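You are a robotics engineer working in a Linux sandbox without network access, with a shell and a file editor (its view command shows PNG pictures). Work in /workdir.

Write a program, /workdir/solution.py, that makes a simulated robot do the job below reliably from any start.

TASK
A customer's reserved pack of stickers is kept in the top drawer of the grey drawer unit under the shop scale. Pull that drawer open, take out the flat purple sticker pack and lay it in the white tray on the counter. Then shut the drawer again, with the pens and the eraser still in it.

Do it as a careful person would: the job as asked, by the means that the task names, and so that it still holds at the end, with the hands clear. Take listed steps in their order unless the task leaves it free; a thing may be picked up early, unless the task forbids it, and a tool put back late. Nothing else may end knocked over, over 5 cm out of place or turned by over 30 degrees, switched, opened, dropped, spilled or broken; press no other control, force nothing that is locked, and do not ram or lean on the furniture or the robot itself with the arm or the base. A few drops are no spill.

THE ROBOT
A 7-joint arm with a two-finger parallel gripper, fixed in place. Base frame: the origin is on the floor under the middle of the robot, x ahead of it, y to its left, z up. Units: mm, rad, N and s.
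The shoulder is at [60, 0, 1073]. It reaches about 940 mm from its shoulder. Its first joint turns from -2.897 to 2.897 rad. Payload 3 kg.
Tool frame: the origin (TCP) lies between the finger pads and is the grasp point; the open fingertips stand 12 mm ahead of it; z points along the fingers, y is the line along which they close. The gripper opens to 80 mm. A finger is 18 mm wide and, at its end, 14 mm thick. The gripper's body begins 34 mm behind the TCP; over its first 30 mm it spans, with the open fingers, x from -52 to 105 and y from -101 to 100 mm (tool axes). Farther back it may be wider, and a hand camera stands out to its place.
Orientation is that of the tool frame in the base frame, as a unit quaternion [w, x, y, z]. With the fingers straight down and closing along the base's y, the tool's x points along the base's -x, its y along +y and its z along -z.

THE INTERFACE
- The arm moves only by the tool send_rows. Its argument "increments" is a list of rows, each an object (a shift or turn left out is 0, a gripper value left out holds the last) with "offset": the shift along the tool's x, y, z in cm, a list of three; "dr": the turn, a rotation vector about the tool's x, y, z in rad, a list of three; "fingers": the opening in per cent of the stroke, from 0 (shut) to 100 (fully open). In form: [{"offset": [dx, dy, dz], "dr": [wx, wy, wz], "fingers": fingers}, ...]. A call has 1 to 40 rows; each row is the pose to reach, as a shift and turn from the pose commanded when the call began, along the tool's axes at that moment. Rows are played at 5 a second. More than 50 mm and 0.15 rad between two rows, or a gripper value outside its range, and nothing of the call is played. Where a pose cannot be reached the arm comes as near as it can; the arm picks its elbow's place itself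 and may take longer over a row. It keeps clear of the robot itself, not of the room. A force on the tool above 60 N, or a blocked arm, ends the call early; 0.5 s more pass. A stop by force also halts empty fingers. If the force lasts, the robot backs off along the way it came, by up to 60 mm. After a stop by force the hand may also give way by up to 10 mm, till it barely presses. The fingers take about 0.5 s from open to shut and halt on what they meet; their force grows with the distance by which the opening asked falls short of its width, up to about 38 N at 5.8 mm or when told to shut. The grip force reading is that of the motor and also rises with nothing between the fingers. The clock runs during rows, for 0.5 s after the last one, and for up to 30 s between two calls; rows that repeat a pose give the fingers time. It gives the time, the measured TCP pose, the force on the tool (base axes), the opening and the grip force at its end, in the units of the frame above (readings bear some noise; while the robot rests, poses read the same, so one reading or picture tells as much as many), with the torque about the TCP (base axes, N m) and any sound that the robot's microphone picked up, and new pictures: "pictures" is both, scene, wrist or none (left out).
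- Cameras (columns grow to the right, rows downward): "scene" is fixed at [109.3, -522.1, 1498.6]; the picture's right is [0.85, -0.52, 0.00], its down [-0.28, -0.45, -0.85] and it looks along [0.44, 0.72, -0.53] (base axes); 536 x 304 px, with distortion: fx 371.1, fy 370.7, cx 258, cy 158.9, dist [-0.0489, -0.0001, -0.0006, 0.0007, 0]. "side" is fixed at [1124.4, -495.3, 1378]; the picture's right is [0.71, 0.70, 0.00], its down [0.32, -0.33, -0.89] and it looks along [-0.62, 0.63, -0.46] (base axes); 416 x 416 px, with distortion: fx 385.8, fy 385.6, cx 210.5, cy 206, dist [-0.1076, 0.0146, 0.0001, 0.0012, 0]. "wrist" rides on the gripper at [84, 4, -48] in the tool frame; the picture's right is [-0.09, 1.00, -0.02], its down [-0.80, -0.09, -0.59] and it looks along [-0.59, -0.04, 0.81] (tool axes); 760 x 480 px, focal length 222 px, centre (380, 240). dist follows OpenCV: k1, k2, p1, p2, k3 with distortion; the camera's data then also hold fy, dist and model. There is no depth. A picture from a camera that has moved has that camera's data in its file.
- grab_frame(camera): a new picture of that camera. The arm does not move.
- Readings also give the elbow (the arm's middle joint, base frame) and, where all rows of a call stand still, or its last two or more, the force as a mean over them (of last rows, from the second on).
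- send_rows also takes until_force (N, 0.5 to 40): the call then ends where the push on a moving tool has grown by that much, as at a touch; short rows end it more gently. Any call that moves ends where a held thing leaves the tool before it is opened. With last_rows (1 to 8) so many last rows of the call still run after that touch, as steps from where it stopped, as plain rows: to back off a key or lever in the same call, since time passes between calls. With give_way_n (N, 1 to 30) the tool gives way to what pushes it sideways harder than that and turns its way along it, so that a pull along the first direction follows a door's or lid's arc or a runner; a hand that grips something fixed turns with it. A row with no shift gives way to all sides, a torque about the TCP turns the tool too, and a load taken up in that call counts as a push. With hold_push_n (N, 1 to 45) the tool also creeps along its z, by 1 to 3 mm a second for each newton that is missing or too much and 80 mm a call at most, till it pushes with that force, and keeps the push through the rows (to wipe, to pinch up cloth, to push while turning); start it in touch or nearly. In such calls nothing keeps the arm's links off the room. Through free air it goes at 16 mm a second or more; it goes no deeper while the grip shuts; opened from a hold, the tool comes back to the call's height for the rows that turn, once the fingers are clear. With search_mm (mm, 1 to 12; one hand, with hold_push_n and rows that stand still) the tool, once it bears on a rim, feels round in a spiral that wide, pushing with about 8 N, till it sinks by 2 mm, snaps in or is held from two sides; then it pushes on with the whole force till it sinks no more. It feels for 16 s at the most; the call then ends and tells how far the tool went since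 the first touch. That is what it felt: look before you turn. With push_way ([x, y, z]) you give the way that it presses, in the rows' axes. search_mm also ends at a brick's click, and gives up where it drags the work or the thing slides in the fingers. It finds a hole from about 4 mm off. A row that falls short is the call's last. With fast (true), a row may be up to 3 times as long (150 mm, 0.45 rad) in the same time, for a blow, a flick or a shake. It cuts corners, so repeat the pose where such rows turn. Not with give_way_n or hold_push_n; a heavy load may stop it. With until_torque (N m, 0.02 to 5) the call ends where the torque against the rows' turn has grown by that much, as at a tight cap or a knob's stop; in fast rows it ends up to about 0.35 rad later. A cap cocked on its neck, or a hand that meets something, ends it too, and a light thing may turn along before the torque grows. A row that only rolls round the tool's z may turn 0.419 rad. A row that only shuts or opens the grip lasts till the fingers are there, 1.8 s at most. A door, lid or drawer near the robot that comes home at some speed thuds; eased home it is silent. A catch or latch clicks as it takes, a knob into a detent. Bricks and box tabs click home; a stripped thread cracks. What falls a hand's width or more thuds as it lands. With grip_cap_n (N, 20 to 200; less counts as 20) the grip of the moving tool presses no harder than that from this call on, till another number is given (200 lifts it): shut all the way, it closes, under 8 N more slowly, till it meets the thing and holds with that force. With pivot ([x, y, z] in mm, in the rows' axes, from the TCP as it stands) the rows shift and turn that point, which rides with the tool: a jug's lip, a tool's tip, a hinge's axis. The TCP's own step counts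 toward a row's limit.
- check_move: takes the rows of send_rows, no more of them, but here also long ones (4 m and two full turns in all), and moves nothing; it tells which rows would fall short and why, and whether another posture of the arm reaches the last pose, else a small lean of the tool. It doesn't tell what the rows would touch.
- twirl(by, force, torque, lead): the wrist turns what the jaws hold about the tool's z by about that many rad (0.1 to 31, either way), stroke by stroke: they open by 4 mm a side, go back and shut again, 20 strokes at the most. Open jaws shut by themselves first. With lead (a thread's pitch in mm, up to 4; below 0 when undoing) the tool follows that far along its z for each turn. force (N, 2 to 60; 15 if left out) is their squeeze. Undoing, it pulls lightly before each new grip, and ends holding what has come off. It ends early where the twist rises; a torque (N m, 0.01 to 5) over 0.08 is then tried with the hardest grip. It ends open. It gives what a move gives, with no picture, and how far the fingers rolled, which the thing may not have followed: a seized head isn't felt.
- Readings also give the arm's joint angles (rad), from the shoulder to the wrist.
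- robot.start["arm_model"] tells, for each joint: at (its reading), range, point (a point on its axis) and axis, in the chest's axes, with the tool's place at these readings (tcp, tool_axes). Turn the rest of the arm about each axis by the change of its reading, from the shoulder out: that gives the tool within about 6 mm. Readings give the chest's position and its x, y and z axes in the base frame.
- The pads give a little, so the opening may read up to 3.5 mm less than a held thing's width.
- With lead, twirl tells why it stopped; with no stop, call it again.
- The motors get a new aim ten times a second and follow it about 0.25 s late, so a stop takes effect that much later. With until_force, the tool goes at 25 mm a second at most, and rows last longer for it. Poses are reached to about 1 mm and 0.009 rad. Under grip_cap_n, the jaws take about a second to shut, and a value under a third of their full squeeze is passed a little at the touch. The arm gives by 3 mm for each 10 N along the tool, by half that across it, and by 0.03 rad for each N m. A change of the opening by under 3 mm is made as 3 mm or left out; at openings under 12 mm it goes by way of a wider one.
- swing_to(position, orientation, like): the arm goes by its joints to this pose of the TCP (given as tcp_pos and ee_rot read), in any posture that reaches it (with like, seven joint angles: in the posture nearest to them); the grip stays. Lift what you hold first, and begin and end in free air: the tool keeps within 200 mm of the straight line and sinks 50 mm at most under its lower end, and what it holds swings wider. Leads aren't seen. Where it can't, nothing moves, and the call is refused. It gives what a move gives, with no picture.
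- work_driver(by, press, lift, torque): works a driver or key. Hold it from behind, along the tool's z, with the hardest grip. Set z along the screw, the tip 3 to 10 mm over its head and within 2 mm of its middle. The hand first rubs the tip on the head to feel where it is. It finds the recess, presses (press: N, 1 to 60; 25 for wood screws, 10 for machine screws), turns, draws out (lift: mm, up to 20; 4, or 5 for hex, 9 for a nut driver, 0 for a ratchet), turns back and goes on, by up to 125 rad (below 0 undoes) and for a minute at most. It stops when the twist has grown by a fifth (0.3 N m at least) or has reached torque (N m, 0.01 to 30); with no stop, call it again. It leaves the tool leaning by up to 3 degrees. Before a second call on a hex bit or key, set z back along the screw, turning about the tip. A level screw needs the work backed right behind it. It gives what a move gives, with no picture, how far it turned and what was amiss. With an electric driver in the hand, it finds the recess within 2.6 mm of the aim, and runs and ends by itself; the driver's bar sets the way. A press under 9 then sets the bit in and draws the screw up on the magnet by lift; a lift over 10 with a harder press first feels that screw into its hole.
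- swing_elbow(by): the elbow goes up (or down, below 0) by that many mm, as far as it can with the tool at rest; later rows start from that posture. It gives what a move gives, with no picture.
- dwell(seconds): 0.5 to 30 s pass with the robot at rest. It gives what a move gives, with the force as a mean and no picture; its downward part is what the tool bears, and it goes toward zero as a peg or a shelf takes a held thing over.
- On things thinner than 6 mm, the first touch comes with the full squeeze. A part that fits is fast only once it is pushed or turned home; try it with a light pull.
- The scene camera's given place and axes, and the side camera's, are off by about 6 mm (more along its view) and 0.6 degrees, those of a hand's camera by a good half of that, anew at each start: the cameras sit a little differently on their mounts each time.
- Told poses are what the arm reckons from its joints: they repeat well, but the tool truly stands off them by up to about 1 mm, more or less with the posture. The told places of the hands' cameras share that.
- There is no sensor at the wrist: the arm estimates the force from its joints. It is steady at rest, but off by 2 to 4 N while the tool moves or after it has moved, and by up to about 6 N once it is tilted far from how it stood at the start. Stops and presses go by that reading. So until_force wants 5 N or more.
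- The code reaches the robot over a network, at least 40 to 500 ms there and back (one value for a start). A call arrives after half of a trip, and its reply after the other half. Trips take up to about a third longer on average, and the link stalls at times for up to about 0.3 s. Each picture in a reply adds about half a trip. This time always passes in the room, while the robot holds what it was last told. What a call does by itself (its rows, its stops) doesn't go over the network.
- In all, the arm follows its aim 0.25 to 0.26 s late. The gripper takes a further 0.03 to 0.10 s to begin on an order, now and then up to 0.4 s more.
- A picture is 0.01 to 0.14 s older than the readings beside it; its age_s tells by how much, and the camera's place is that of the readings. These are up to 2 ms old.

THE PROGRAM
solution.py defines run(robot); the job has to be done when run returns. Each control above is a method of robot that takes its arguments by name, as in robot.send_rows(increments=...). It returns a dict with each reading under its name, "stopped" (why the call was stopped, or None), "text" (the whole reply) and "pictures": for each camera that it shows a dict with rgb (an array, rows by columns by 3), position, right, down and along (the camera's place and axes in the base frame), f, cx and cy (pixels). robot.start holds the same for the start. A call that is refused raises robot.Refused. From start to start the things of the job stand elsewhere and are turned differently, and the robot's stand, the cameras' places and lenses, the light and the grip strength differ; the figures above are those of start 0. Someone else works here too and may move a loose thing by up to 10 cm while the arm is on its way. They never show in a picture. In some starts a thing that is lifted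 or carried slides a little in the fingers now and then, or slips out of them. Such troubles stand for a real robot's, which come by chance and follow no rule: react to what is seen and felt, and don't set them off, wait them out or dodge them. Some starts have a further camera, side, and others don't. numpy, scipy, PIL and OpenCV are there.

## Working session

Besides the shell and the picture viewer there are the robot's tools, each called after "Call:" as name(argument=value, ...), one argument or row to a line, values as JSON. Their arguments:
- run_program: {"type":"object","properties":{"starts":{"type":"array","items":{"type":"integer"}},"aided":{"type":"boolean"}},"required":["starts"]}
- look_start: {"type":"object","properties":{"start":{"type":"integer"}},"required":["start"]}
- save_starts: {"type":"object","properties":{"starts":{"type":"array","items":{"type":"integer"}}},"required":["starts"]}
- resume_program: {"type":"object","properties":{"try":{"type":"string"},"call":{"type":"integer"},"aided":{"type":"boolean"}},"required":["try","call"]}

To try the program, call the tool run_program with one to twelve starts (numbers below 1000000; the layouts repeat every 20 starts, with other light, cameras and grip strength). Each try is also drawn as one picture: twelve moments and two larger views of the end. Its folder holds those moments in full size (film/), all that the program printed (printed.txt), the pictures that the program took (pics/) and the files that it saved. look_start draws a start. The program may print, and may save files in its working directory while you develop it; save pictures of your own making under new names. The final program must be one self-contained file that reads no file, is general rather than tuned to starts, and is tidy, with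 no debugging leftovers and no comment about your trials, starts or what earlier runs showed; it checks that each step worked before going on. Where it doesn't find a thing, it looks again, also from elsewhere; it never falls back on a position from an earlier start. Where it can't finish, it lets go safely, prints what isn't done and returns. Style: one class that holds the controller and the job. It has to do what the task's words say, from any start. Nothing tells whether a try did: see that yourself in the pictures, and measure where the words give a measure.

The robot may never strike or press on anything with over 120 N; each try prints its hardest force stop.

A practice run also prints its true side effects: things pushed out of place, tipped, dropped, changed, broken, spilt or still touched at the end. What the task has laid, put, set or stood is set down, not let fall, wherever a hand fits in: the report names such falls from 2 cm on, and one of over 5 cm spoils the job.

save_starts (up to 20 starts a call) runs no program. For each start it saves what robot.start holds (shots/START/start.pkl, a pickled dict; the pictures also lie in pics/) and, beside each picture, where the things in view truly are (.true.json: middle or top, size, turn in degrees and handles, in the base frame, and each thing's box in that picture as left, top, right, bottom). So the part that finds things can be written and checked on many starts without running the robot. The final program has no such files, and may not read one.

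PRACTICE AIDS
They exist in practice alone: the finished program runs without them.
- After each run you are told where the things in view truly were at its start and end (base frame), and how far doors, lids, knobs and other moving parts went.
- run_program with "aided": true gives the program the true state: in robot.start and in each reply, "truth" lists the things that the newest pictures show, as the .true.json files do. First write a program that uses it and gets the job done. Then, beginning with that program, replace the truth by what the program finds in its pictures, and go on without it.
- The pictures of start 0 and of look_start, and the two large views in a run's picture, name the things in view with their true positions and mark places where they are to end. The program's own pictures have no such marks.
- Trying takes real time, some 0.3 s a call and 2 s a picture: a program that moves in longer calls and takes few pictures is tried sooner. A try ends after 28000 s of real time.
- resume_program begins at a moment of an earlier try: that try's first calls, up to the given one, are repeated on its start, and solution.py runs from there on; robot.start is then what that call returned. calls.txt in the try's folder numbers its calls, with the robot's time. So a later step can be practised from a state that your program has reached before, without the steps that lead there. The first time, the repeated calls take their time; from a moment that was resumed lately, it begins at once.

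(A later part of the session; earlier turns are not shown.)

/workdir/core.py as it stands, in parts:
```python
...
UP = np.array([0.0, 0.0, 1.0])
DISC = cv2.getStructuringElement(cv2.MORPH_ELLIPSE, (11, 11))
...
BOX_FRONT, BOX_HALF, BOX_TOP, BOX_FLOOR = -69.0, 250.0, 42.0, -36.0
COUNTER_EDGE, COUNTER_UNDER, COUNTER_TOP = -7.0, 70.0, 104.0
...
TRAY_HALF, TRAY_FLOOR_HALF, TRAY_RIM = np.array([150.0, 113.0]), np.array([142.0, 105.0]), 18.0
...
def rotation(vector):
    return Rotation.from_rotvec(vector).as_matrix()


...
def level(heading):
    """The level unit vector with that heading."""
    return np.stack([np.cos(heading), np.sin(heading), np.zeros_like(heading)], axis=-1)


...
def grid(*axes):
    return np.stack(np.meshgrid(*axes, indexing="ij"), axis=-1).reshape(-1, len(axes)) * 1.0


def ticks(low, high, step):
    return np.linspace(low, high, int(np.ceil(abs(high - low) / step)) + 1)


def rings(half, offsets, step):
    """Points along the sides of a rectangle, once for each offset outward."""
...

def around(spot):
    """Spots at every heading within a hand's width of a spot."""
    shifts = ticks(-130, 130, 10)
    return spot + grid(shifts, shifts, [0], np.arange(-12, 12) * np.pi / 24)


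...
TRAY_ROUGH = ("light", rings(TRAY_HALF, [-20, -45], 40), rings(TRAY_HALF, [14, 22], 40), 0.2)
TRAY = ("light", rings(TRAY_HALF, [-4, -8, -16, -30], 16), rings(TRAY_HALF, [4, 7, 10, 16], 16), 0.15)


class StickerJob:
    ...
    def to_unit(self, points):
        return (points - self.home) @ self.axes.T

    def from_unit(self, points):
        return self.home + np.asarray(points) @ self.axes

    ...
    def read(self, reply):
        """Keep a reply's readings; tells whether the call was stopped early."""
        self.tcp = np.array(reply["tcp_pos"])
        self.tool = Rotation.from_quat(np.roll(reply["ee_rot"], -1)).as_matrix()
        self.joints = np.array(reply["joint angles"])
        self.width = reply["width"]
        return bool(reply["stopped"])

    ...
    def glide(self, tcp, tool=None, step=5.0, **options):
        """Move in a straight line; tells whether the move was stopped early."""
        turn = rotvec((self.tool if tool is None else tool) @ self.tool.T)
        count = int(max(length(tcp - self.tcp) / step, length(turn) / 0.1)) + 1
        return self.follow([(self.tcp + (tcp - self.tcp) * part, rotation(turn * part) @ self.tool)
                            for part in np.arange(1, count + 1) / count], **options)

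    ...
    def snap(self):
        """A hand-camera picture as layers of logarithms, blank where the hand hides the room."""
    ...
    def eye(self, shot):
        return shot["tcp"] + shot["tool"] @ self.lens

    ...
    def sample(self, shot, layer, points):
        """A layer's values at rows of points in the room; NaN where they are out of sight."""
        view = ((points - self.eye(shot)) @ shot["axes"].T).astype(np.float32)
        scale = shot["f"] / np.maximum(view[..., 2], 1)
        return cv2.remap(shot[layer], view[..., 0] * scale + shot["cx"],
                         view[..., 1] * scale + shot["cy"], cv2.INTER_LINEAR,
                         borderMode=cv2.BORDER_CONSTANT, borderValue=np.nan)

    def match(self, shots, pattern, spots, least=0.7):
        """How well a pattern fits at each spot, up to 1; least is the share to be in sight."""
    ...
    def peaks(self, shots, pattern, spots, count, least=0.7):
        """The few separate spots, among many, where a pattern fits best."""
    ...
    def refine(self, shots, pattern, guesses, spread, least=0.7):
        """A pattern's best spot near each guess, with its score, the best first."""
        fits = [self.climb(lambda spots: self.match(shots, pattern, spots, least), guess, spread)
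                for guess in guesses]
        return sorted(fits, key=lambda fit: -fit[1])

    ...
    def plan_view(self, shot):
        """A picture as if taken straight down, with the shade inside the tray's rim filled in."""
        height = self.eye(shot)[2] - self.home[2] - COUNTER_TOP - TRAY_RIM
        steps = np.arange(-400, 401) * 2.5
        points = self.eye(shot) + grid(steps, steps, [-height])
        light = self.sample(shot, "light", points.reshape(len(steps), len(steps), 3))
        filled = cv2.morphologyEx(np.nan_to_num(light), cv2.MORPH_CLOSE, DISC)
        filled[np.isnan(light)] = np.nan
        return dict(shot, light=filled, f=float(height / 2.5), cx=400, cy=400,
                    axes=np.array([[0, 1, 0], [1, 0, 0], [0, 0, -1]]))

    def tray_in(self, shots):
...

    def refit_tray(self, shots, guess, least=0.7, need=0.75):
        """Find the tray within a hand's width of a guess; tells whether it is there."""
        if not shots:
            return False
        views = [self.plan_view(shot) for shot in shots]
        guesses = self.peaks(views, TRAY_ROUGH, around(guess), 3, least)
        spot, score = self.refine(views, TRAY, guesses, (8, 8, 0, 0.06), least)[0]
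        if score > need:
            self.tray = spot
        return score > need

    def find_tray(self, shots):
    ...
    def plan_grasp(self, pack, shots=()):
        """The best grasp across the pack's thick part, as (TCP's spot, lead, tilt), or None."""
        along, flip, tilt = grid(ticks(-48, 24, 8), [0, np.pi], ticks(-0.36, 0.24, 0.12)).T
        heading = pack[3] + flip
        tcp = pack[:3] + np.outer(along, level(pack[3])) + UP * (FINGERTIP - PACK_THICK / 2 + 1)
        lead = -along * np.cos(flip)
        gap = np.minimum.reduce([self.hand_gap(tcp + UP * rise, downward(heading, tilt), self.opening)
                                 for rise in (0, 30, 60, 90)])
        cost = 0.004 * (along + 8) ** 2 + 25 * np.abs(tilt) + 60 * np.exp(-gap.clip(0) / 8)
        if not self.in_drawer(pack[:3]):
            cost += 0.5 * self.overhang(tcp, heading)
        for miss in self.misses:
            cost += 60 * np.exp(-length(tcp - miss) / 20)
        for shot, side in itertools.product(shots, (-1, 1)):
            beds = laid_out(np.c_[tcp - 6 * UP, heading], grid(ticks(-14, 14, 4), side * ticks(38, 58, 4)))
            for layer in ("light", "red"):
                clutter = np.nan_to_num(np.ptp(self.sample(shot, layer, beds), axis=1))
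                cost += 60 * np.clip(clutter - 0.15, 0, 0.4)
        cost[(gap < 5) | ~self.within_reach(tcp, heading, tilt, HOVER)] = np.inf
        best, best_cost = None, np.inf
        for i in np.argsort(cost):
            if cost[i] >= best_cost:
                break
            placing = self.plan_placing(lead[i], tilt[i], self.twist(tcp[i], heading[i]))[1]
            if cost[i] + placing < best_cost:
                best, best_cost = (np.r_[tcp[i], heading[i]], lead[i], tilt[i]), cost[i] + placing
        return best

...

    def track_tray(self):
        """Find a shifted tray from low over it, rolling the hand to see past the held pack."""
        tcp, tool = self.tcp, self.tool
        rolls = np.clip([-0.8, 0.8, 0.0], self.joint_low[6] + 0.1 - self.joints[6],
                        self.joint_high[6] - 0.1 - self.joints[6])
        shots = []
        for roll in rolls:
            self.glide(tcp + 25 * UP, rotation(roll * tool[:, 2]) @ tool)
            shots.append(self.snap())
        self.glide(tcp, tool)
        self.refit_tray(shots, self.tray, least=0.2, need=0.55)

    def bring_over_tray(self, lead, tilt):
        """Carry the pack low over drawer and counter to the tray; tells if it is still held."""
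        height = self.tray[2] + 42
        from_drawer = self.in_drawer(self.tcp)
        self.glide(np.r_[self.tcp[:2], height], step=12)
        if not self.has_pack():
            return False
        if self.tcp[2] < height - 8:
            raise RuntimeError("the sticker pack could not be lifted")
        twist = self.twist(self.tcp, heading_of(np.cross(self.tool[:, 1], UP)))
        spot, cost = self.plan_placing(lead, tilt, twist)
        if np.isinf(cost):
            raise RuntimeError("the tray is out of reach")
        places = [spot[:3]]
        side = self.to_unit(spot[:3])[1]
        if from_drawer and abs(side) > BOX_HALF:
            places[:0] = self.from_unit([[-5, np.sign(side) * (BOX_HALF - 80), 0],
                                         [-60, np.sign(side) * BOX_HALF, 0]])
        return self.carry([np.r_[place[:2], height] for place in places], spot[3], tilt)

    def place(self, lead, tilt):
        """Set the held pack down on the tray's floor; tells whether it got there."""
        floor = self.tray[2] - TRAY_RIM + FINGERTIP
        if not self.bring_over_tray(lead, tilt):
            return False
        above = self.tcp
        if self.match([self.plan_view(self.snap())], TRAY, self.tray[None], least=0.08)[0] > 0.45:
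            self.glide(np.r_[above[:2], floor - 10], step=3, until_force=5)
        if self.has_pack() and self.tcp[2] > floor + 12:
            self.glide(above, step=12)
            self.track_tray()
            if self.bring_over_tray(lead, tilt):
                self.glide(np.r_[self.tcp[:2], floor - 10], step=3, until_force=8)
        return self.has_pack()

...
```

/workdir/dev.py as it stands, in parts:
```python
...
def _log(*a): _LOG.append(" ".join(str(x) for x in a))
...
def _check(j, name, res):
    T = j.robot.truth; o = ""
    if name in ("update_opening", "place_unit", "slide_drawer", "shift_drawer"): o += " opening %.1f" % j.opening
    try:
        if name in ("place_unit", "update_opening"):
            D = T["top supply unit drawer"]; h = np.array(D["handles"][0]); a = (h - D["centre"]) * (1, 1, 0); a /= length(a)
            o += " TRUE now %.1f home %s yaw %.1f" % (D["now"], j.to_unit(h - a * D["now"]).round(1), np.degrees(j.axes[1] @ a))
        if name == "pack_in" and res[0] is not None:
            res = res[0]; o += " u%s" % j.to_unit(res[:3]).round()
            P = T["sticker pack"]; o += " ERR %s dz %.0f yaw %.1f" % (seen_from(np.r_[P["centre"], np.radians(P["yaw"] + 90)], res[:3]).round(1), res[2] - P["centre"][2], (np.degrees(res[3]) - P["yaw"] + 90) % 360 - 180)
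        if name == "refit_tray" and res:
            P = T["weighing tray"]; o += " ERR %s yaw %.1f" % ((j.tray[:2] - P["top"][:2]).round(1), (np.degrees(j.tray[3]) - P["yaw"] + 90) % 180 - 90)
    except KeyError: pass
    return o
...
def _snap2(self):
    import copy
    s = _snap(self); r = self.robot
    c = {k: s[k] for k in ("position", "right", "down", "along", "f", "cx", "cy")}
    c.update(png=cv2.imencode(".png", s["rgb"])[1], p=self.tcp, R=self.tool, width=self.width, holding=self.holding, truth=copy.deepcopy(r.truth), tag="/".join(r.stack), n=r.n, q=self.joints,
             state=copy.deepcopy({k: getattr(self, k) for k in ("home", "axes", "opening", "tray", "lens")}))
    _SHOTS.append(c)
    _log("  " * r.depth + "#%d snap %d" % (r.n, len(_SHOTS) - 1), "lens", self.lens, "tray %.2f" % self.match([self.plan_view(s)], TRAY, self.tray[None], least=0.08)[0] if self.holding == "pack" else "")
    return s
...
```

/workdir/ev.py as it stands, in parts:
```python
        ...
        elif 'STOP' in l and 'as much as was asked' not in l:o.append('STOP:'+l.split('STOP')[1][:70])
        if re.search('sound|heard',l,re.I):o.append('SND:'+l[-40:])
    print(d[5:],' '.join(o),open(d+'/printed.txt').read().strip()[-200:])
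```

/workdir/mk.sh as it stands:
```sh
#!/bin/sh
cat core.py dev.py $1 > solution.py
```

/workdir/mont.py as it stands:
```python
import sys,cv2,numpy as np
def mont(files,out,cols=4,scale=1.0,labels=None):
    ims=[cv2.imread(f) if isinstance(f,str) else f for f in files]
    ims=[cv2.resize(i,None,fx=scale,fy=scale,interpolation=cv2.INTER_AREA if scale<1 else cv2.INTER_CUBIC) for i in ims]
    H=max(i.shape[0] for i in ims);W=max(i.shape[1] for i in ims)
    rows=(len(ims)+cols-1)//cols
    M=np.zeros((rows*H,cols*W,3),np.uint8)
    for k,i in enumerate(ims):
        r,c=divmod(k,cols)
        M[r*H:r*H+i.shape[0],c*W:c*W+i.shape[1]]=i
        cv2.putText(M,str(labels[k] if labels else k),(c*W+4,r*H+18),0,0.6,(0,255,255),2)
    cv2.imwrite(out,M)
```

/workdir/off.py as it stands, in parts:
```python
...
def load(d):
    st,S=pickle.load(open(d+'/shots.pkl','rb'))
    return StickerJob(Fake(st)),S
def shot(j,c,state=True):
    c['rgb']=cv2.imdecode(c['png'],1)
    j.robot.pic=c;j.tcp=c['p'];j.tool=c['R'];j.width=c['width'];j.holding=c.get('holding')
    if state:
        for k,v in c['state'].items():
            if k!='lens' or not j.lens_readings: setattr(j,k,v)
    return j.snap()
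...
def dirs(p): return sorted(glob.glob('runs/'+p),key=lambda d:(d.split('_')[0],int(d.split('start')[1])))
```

View /workdir/v/p.png

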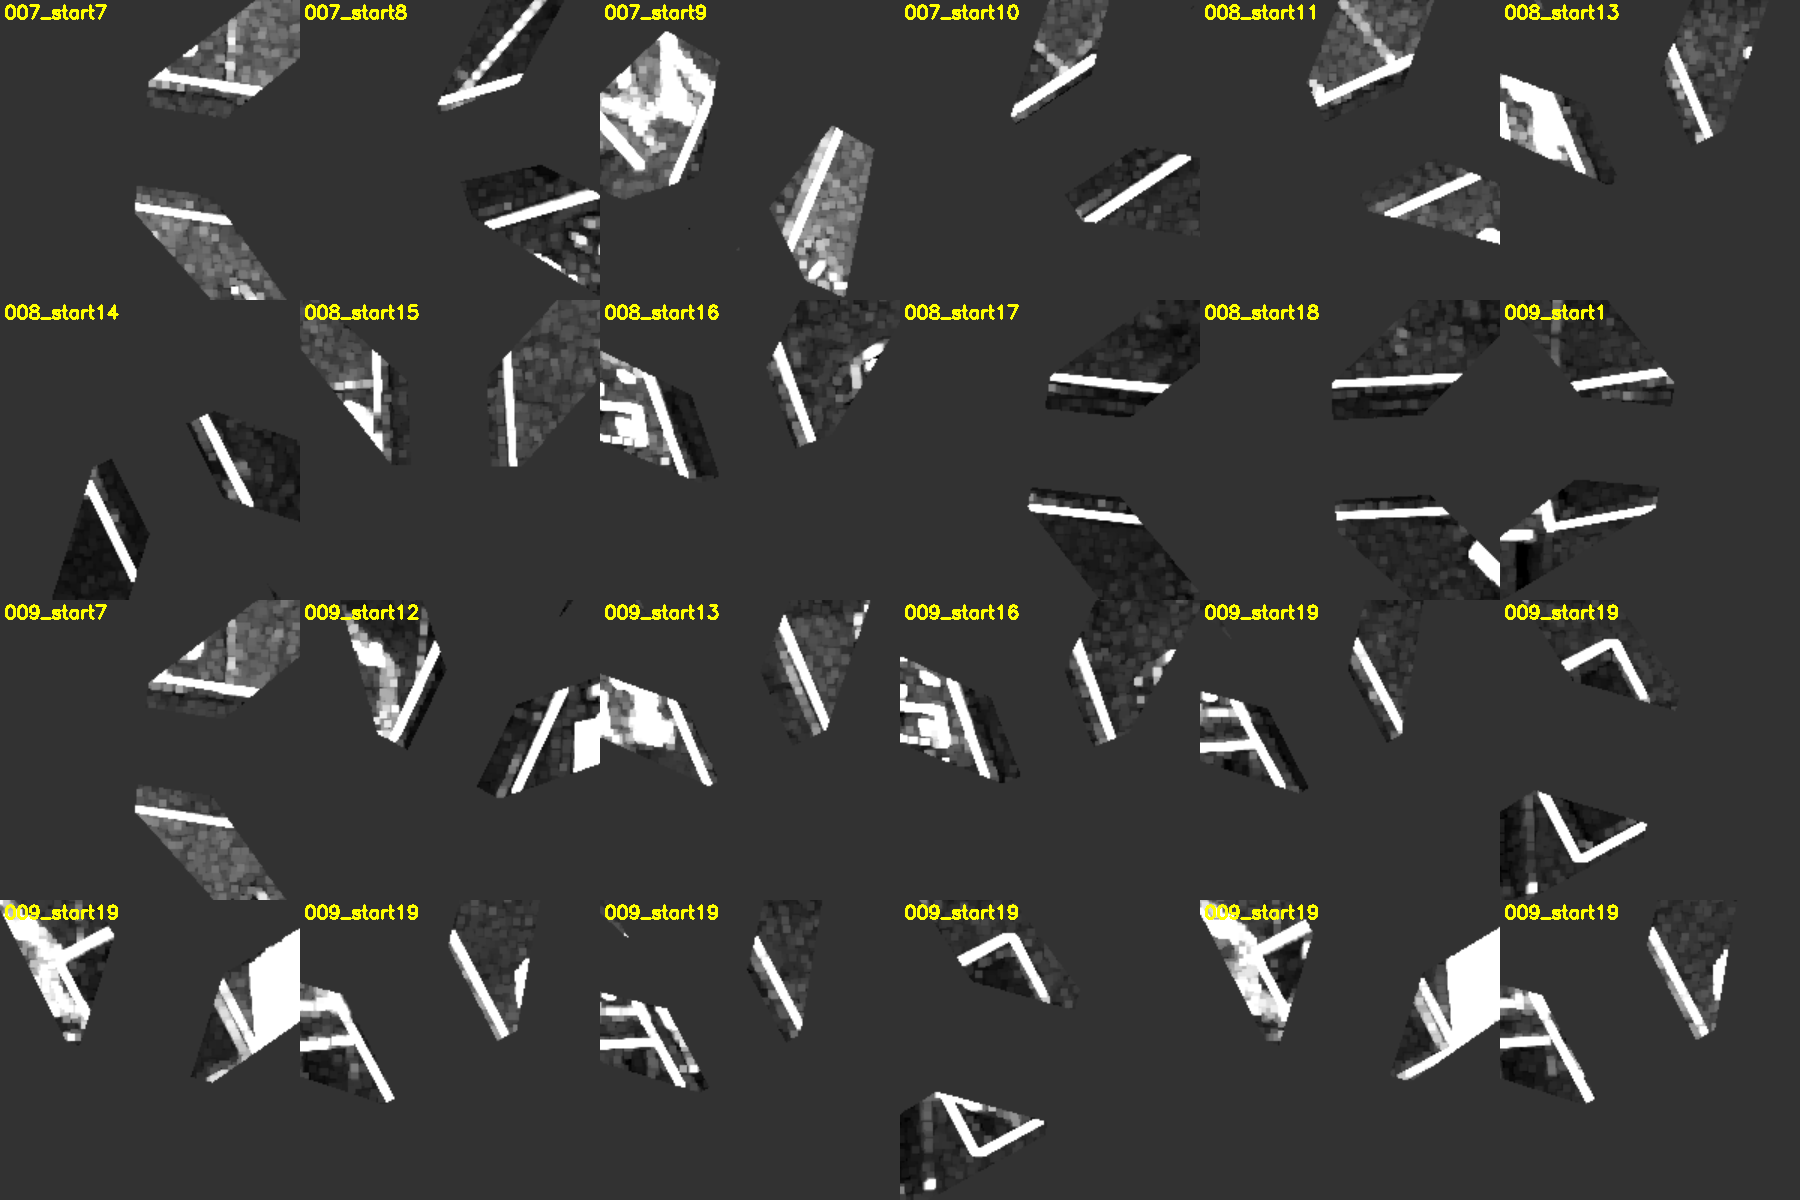

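```bash
cd /workdir && python - <<'E'
s=open('core.py').read()
def rep(a,b):
    global s
    assert s.count(a)==1,(s.count(a),a)
    s=s.replace(a,b)
rep('''def around(spot):
    """Spots at every heading within a hand's width of a spot."""
    shifts = ticks(-130, 130, 10)
    return spot + grid(shifts, shifts, [0], np.arange(-12, 12) * np.pi / 24)
''','''def around(spot, step=10):
    """Spots at every heading within a hand's width of a spot."""
    shifts, turns = ticks(-130, 130, step), 120 // step
    return spot + grid(shifts, shifts, [0], np.arange(-turns, turns) * np.pi / 2 / turns)
''')
rep('''TRAY = ("light", rings(TRAY_HALF, [-4, -8, -16, -30], 16), rings(TRAY_HALF, [4, 7, 10, 16], 16), 0.15)
''','''TRAY = ("light", rings(TRAY_HALF, [-4, -8, -16, -30], 16), rings(TRAY_HALF, [4, 7, 10, 16], 16), 0.15)
RIM = ("glint", rings(TRAY_HALF, [-1], 10), rings(TRAY_HALF, [-22], 10), 0.05)
''')
rep('''        """A picture as if taken straight down, with the shade inside the tray's rim filled in."""
        height = self.eye(shot)[2] - self.home[2] - COUNTER_TOP - TRAY_RIM
        steps = np.arange(-400, 401) * 2.5
        points = self.eye(shot) + grid(steps, steps, [-height])
        light = self.sample(shot, "light", points.reshape(len(steps), len(steps), 3))
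        filled = cv2.morphologyEx(np.nan_to_num(light), cv2.MORPH_CLOSE, DISC)
        filled[np.isnan(light)] = np.nan
        return dict(shot, light=filled, f=float(height / 2.5), cx=400, cy=400,
                    axes=np.array([[0, 1, 0], [1, 0, 0], [0, 0, -1]]))
''','''        """A picture as if taken straight down onto the tray.

        The shade inside the rim is filled in, and the glint along the rim is widened.
        """
        height = self.eye(shot)[2] - self.home[2] - COUNTER_TOP - TRAY_RIM
        steps = np.arange(-400, 401) * 2.5
        points = self.eye(shot) + grid(steps, steps, [-height]).reshape(len(steps), len(steps), 3)
        view = dict(shot, f=float(height / 2.5), cx=400, cy=400,
                    axes=np.array([[0, 1, 0], [1, 0, 0], [0, 0, -1]]))
        for layer, operation, kernel in (("light", cv2.MORPH_CLOSE, DISC),
                                         ("glint", cv2.MORPH_DILATE, np.ones((5, 5)))):
            flat = self.sample(shot, layer, points)
            view[layer] = cv2.morphologyEx(np.nan_to_num(flat), operation, kernel)
            view[layer][np.isnan(flat)] = np.nan
        return view
''')
rep('''    def refit_tray(self, shots, guess, least=0.7, need=0.75):
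        """Find the tray within a hand's width of a guess; tells whether it is there."""
        if not shots:
            return False
        views = [self.plan_view(shot) for shot in shots]
        guesses = self.peaks(views, TRAY_ROUGH, around(guess), 3, least)
        spot, score = self.refine(views, TRAY, guesses, (8, 8, 0, 0.06), least)[0]
        if score > need:
            self.tray = spot
        return score > need
''','''    def refit_tray(self, shots, guess):
        """Find the tray within a hand's width of a guess; tells whether it is there."""
        if not shots:
            return False
        views = [self.plan_view(shot) for shot in shots]
        guesses = self.peaks(views, TRAY_ROUGH, around(guess), 3)
        spot, score = self.refine(views, TRAY, guesses, (8, 8, 0, 0.06))[0]
        if score > 0.75:
            self.tray = spot
        return score > 0.75
''')
rep('''    def track_tray(self):
        """Find a shifted tray from low over it, rolling the hand to see past the held pack."""
        tcp, tool = self.tcp, self.tool
        rolls = np.clip([-0.8, 0.8, 0.0], self.joint_low[6] + 0.1 - self.joints[6],
                        self.joint_high[6] - 0.1 - self.joints[6])
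        shots = []
        for roll in rolls:
            self.glide(tcp + 25 * UP, rotation(roll * tool[:, 2]) @ tool)
            shots.append(self.snap())
        self.glide(tcp, tool)
        self.refit_tray(shots, self.tray, least=0.2, need=0.55)
''','''    def tray_below(self):
        """Look whether the tray's rim runs beside the held pack where it should."""
        spots = self.tray + grid([-6, 0, 6], [-6, 0, 6], [0], [0])
        return self.match([self.plan_view(self.snap())], RIM, spots, least=0.18).max() > 0.65

    def track_tray(self):
        """Find a shifted tray from low over it, rolling the hand to see past the held pack."""
        tcp, tool = self.tcp, self.tool
        views = []
        for roll in np.clip([-0.8, 0.8, 0.0], self.joint_low[6] + 0.1 - self.joints[6],
                            self.joint_high[6] - 0.1 - self.joints[6]):
            self.glide(tcp + 25 * UP, rotation(-roll * UP) @ tool, until_force=15)
            views.append(self.plan_view(self.snap()))
        guesses = self.peaks(views, RIM, around(self.tray, 6), 3, least=0.25)
        spot, score = self.refine(views, RIM, guesses, (4, 4, 0, 0.03), least=0.25)[0]
        if score > 0.55:
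            self.tray = spot
''')
rep('''        if self.match([self.plan_view(self.snap())], TRAY, self.tray[None], least=0.08)[0] > 0.45:
''','''        if self.tray_below():
''')
rep('ticks(-48, 24, 8)','ticks(-40, 20, 7.5)')
rep('''        side = self.to_unit(spot[:3])[1]
        if from_drawer and abs(side) > BOX_HALF:
            places[:0] = self.from_unit([[-5, np.sign(side) * (BOX_HALF - 80), 0],
                                         [-60, np.sign(side) * BOX_HALF, 0]])
''','''        if from_drawer:
            side = np.clip(self.to_unit(spot[:3])[1], 70 - BOX_HALF, BOX_HALF - 70)
            places[:0] = self.from_unit([[25, 0.85 * side, 0], [-55, side, 0]])
''')
open('core.py','w').write(s)
d=open('dev.py').read()
d=d.replace('''"tray %.2f" % self.match([self.plan_view(s)], TRAY, self.tray[None], least=0.08)[0]''','''"tray %.2f" % self.match([self.plan_view(s)], RIM, self.tray + grid([-6, 0, 6], [-6, 0, 6], [0], [0]), least=0.18).max()''')
d=d.replace('''if name == "refit_tray" and res:''','''if name == "refit_tray" and res or name == "track_tray":''')
open('dev.py','w').write(d)
E
cat > t10.py <<'E'
from off import *
rng=np.random.default_rng(1)
for d in dirs('00[6789]*'):
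    j,S=load(d)
    ks=[k for k,c in enumerate(S) if c.get('holding')=='pack' or (c.get('holding') is None and 55<c['width']<62)][:1]
    for c0 in S[:4]: shot(j,c0)
    for k in ks:
        c=S[k];c['holding']='pack';s=shot(j,c);v=j.plan_view(s)
        G=grid([-6,0,6],[-6,0,6],[0],[0])
        old=j.match([v],RIM,j.tray+G,0.18).max()
        f=[]
        for i in range(200):
            a=rng.uniform(0,6.3);r=rng.uniform(40,100)
            f.append(j.match([v],RIM,j.tray+G+np.r_[level(a)*r,rng.uniform(-.3,.3)*(i%2)],0.18).max())
        print(d[5:],'%.2f'%old,'false pass %.2f'%np.mean(np.array(f)>0.65),end=' | ')
E
python t10.py
```

```text
006_start0 1.00 false pass 0.08 | 007_start1 1.00 false pass 0.10 | 007_start2 1.00 false pass 0.26 | 007_start3 0.91 false pass 0.09 | 007_start4 0.59 false pass 0.00 | 007_start5 1.00 false pass 0.11 | 007_start6 1.00 false pass 0.12 | 007_start7 1.00 false pass 0.09 | 007_start8 1.00 false pass 0.13 | 007_start9 1.00 false pass 0.07 | 007_start10 1.00 false pass 0.12 | 008_start11 1.00 false pass 0.09 | 008_start13 1.00 false pass 0.12 | 008_start14 1.00 false pass 0.11 | 008_start15 0.93 false pass 0.10 | 008_start16 1.00 false pass 0.09 | 008_start17 1.00 false pass 0.09 | 008_start18 0.83 false pass 0.07 | 009_start1 1.00 false pass 0.08 | 009_start7 1.00 false pass 0.10 | 009_start12 1.00 false pass 0.15 | 009_start13 1.00 false pass 0.10 | 009_start16 1.00 false pass 0.10 | 009_start19 1.00 false pass 0.13 | 
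```

```bash
cd /workdir && cat > hook1.py <<'E'
def HOOK(j):
    rng = np.random.default_rng(int(abs(j.robot.start["pictures"]["wrist"]["rgb"].astype(int).sum())))
    survey = j.survey
    def s():
        survey()
        a = rng.uniform(0, 6.3); r = rng.uniform(60, 100); t = rng.uniform(-.3, .3)
        j.tray = j.tray + np.r_[level(a) * r, t]
        _log("HOOK tray", (j.axes @ level(a) * r).round(), round(t, 2))
    j.survey = s
E
./mk.sh hook1.py
```

```text
(no output)
```

Call:
run_program(
  starts=[20,21,22,23,24,25],
  aided=true,
)

```text
start 20: the program ran to its end; ended at 183 s after 78 calls; force stops 0; side effects: none; picture: runs/010_start20/film.png
truly, at the start (base frame, mm): top supply unit drawer middle [929.0, 223.0, 782.0], slid to 94.7 (shut 0.0, open 475.0); sticker pack middle [874.0, 176.0, 771.0], turned -97.0 degrees; weighing tray top [628.0, 549.0, 906.0], turned 119.0 degrees
truly, at the end (base frame, mm): top supply unit drawer middle [997.0, 288.0, 782.0], slid to 0.0 (shut 0.0, open 475.0); sticker pack middle [618.0, 544.0, 914.0], turned 32.0 degrees; weighing tray top [628.0, 549.0, 906.0], turned 119.0 degrees; shop scale tare button middle [1049.0, 143.0, 968.0], slid to -0.0 (shut 0.0, open 2.0)
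truly, parts that move: top supply unit drawer slides from 0 (shut) to 475 (open) mm: 94.7 at the start, 0 to 447 on the way, 0 at the end; shop scale tare button slides from 0 (shut) to 2 (open) mm: -0 at the start, -0 to -0 on the way, -0 at the end; second supply unit drawer slides from 0 (shut) to 475 (open) mm: 0 at the start, 0 to 0 on the way, 0 at the end; third supply unit drawer slides from 0 (shut) to 475 (open) mm: 0 at the start, 0 to 0 on the way, 0 at the end

start 21: the program ran to its end; ended at 181 s after 86 calls; force stops 0; side effects: none; picture: runs/010_start21/film.png
truly, at the start (base frame, mm): top supply unit drawer middle [553.0, 751.0, 773.0], slid to 88.8 (shut 0.0, open 475.0); sticker pack middle [624.0, 654.0, 761.0], turned 119.0 degrees; weighing tray top [8.0, 774.0, 897.0], turned 100.0 degrees
truly, at the end (base frame, mm): top supply unit drawer middle [555.0, 839.0, 773.0], slid to 0.0 (shut 0.0, open 475.0); sticker pack middle [4.0, 770.0, 905.0], turned -4.0 degrees; weighing tray top [8.0, 774.0, 897.0], turned 100.0 degrees; shop scale tare button middle [584.0, 785.0, 958.0], slid to -0.0 (shut 0.0, open 2.0)
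truly, parts that move: top supply unit drawer slides from 0 (shut) to 475 (open) mm: 88.8 at the start, -0 to 446.3 on the way, 0 at the end; shop scale tare button slides from 0 (shut) to 2 (open) mm: -0 at the start, -0 to -0 on the way, -0 at the end; second supply unit drawer slides from 0 (shut) to 475 (open) mm: 0 at the start, 0 to 0 on the way, 0 at the end; third supply unit drawer slides from 0 (shut) to 475 (open) mm: 0 at the start, 0 to 0 on the way, 0 at the end; supply cupboard door turns from 0 (shut) to 108 (open) degrees: 0 at the start, 0 to 0 on the way, 0 at the end

start 22: the program ran to its end; ended at 184 s after 78 calls; force stops 0; side effects: none; picture: runs/010_start22/film.png
truly, at the start (base frame, mm): top supply unit drawer middle [830.0, -464.0, 773.0], slid to 55.1 (shut 0.0, open 475.0); sticker pack middle [874.0, -605.0, 761.0], turned 12.0 degrees; weighing tray top [760.0, -139.0, 897.0], turned -79.0 degrees
truly, at the end (base frame, mm): top supply unit drawer middle [884.0, -460.0, 773.0], slid to 0.0 (shut 0.0, open 475.0); sticker pack middle [753.0, -149.0, 905.0], turned 14.0 degrees; weighing tray top [761.0, -139.0, 897.0], turned -79.0 degrees; shop scale tare button middle [877.0, -651.0, 958.0], slid to -0.0 (shut 0.0, open 2.0); weighing tray middle [761.0, -139.0, 903.0], turned -79.0 degrees; shop scale middle [970.0, -526.0, 1104.0], turned -59.0 degrees
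truly, parts that move: top supply unit drawer slides from 0 (shut) to 475 (open) mm: 55.1 at the start, 0 to 444.4 on the way, 0 at the end; shop scale tare button slides from 0 (shut) to 2 (open) mm: -0 at the start, -0 to -0 on the way, -0 at the end; second supply unit drawer slides from 0 (shut) to 475 (open) mm: 0 at the start, 0 to 0 on the way, 0 at the end

start 23: the program ran to its end; ended at 246 s after 99 calls; force stops 0; side effects: none; picture: runs/010_start23/film.png
truly, at the start (base frame, mm): top supply unit drawer middle [876.0, 482.0, 779.0], slid to 0.0 (shut 0.0, open 475.0); weighing tray top [552.0, 664.0, 903.0], turned 147.0 degrees
truly, at the end (base frame, mm): top supply unit drawer middle [876.0, 482.0, 779.0], slid to 0.0 (shut 0.0, open 475.0); sticker pack middle [513.0, 640.0, 911.0], turned -124.0 degrees; weighing tray top [553.0, 664.0, 903.0], turned 147.0 degrees; shop scale tare button middle [890.0, 396.0, 965.0], slid to -0.0 (shut 0.0, open 2.0); shop scale middle [1004.0, 502.0, 1110.0], turned -70.0 degrees
truly, parts that move: top supply unit drawer slides from 0 (shut) to 475 (open) mm: 0 at the start, 0 to 445.6 on the way, 0 at the end; shop scale tare button slides from 0 (shut) to 2 (open) mm: -0 at the start, -0 to -0 on the way, -0 at the end; second supply unit drawer slides from 0 (shut) to 475 (open) mm: 0 at the start, 0 to 0 on the way, 0 at the end; third supply unit drawer slides from 0 (shut) to 475 (open) mm: 0 at the start, 0 to 0 on the way, 0 at the end

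start 24: the program ran to its end; ended at 181 s after 77 calls; force stops 0; side effects: none; picture: runs/010_start24/film.png
truly, at the start (base frame, mm): top supply unit drawer middle [811.0, 391.0, 776.0], slid to 83.9 (shut 0.0, open 475.0); sticker pack middle [745.0, 459.0, 764.0], turned 123.0 degrees; weighing tray top [388.0, 840.0, 900.0], turned 122.0 degrees
truly, at the end (base frame, mm): top supply unit drawer middle [877.0, 443.0, 776.0], slid to 0.0 (shut 0.0, open 475.0); sticker pack middle [433.0, 761.0, 908.0], turned -57.0 degrees; weighing tray top [388.0, 840.0, 900.0], turned 122.0 degrees; shop scale tare button middle [997.0, 277.0, 961.0], slid to -0.0 (shut 0.0, open 2.0); shop scale middle [1011.0, 432.0, 1107.0], turned -28.0 degrees
truly, parts that move: top supply unit drawer slides from 0 (shut) to 475 (open) mm: 83.9 at the start, 0 to 444.6 on the way, 0 at the end; shop scale tare button slides from 0 (shut) to 2 (open) mm: -0 at the start, -0 to -0 on the way, -0 at the end; second supply unit drawer slides from 0 (shut) to 475 (open) mm: 0 at the start, 0 to 0 on the way, 0 at the end; third supply unit drawer slides from 0 (shut) to 475 (open) mm: 0 at the start, 0 to 0 on the way, 0 at the end; supply cupboard door turns from 0 (shut) to 108 (open) degrees: 0 at the start, 0 to 0 on the way, 0 at the end

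start 25: the program ran to its end; ended at 380 s after 215 calls; force stops 0; side effects: sticker pack was let fall 4 cm into its place; picture: runs/010_start25/film.png
truly, at the start (base frame, mm): top supply unit drawer middle [689.0, 617.0, 772.0], slid to 54.8 (shut 0.0, open 475.0); sticker pack middle [651.0, 537.0, 760.0], turned -177.0 degrees; weighing tray top [123.0, 565.0, 896.0], turned -142.0 degrees
truly, at the end (base frame, mm): top supply unit drawer middle [689.0, 672.0, 772.0], slid to 0.0 (shut 0.0, open 475.0); sticker pack middle [482.0, 498.0, 900.0], turned -87.0 degrees; weighing tray top [123.0, 565.0, 896.0], turned -142.0 degrees
truly, parts that move: top supply unit drawer slides from 0 (shut) to 475 (open) mm: 54.8 at the start, -0 to 447.9 on the way, 0 at the end; second supply unit drawer slides from 0 (shut) to 475 (open) mm: 0 at the start, 0 to 0 on the way, 0 at the end; shop scale tare button slides from 0 (shut) to 2 (open) mm: -0 at the start, -0 to -0 on the way, -0 at the end; third supply unit drawer slides from 0 (shut) to 475 (open) mm: 0 at the start, 0 to 0 on the way, 0 at the end
Not done: laying the sticker pack in the tray (the sticker pack kept getting away).
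```

```bash
cd /workdir && sed -i "s/    if re.search('sound|heard',l,re.I):o.append('SND:'+l\[-40:\])/    if re.search('heard',l,re.I):o.append('<'+l.split('heard:')[-1].strip()+'>')/" ev.py && python ev.py '010*'; grep -h "track_tray ->" runs/010*/log.txt
```

```text
010_start20 g.66 g.92 HOOK tray [77. 22.  0.] -0.21 F p.60@270,-5,-29 A p.90 p.90 low0.80[-4.5 0.3] w59.0 [-20.00,0.00] t0.07 TRACK_TRAY t0.20 t0.13 t0.06 g.00 V p.70@-153,-445,112 <click> home 
010_start21 g.38 g.84 notray notray HOOK tray [ 36. -52.   0.] -0.1 F p.66@293,71,-29 A p.86 p.87 low0.86[0.4 0.7] w58.9 [-40.00,-0.36] t0.02 TRACK_TRAY t0.10 t0.14 t0.01 g.00 V p.75@-163,-549,113 <click> home 
010_start22 g.70 g.94 HOOK tray [-92.  -1.   0.] 0.27 F p.82@164,144,-29 A p.93 p.93 low0.88[0.4 0.2] w59.0 [12.50,0.00] t0.17 TRACK_TRAY t-0.00 t0.22 t0.16 g.98 V p.75@-138,-319,113 <click> home 
010_start23 g.87 g.95 HOOK tray [93. 11.  0.] -0.14 F p.87@223,-137,-29 A p.93 p.92 low0.88[-0.9 -0.2] w58.8 [17.50,0.00] t-0.01 TRACK_TRAY SLIP[ -40.2 -327.7 189.4] t0.26 t0.35 t0.01 g.00 F p.14 p.73 A p.75 p.75 low0.62[-7.1 2.8] w59.9 [-10.00,0.00] t0.85 V p.80@-96,-368,113 <click> home 
010_start24 g.72 g.92 HOOK tray [-31.  67.   0.] -0.09 F p.80@209,-93,-29 A p.91 p.91 low0.87[ 0.3 -0.4] w58.8 [-32.50,-0.24] t0.05 TRACK_TRAY t-0.01 t0.08 t0.06 g.00 V p.73@-91,-522,113 <click> home 
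010_start25 g.63 g.86 notray notray HOOK tray [-74. -53.   0.] 0.17 F p.61@278,-44,-29 A p.88 p.58 p.88 p.58 None F p.62@279,-43,-29 A p.88 p.58 p.74 p.74 None F p.62@279,-43,-29 A p.88 p.59 p.73 p.74 None F p.61@279,-43,-29 A p.88 p.58 p.74 p.73 None F p.62@279,-42,-29 A p.88 p.59 p.74 p.73 None F p.61@278,-43,-29 A p.88 p.69 p.74 p.69 None F p.61@279,-43,-29 A p.88 p.70 p.73 p.88 None F p.62@278,-43,-29 A p.88 p.59 p.86 p.69 None F p.61@278,-43,-29 A p.88 p.58 p.88 p.88 low0.83[-0.3 -0.6] w58.7 [-40.00,0.00] SLIP[-119.1 -395.7 159.9] F p.17 p.69 A p.72 p.70 low0.36[ 9.3 -10.3] w0.0 None F p.17 p.54 p.67 A p.82 p.72 p.74 low0.68[-5.5 -0.6] w58.7 [-12.50,0.00] SLIP[ -77.7 -215.3 162.8] F p.17 p.54 p.65 A p.82 p.81 low0.76[-0.2 -0.6] w58.9 [-2.50,0.00] SLIP[ -82.6 -219.2 162.7] <click> home Not done: laying the sticker pack in the tray (the sticker pack kept getting away).
  track_tray -> None (1.6s) ERR [-0.8 -1.6] yaw 2.9
  track_tray -> None (1.5s) ERR [-2.3 -4.8] yaw -0.0
  track_tray -> None (1.7s) ERR [ 1.  -4.1] yaw 1.9
  track_tray -> None (1.7s) ERR [-7.4  3. ] yaw 1.1
  track_tray -> None (1.8s) ERR [-0.9 -1.9] yaw -0.0
```

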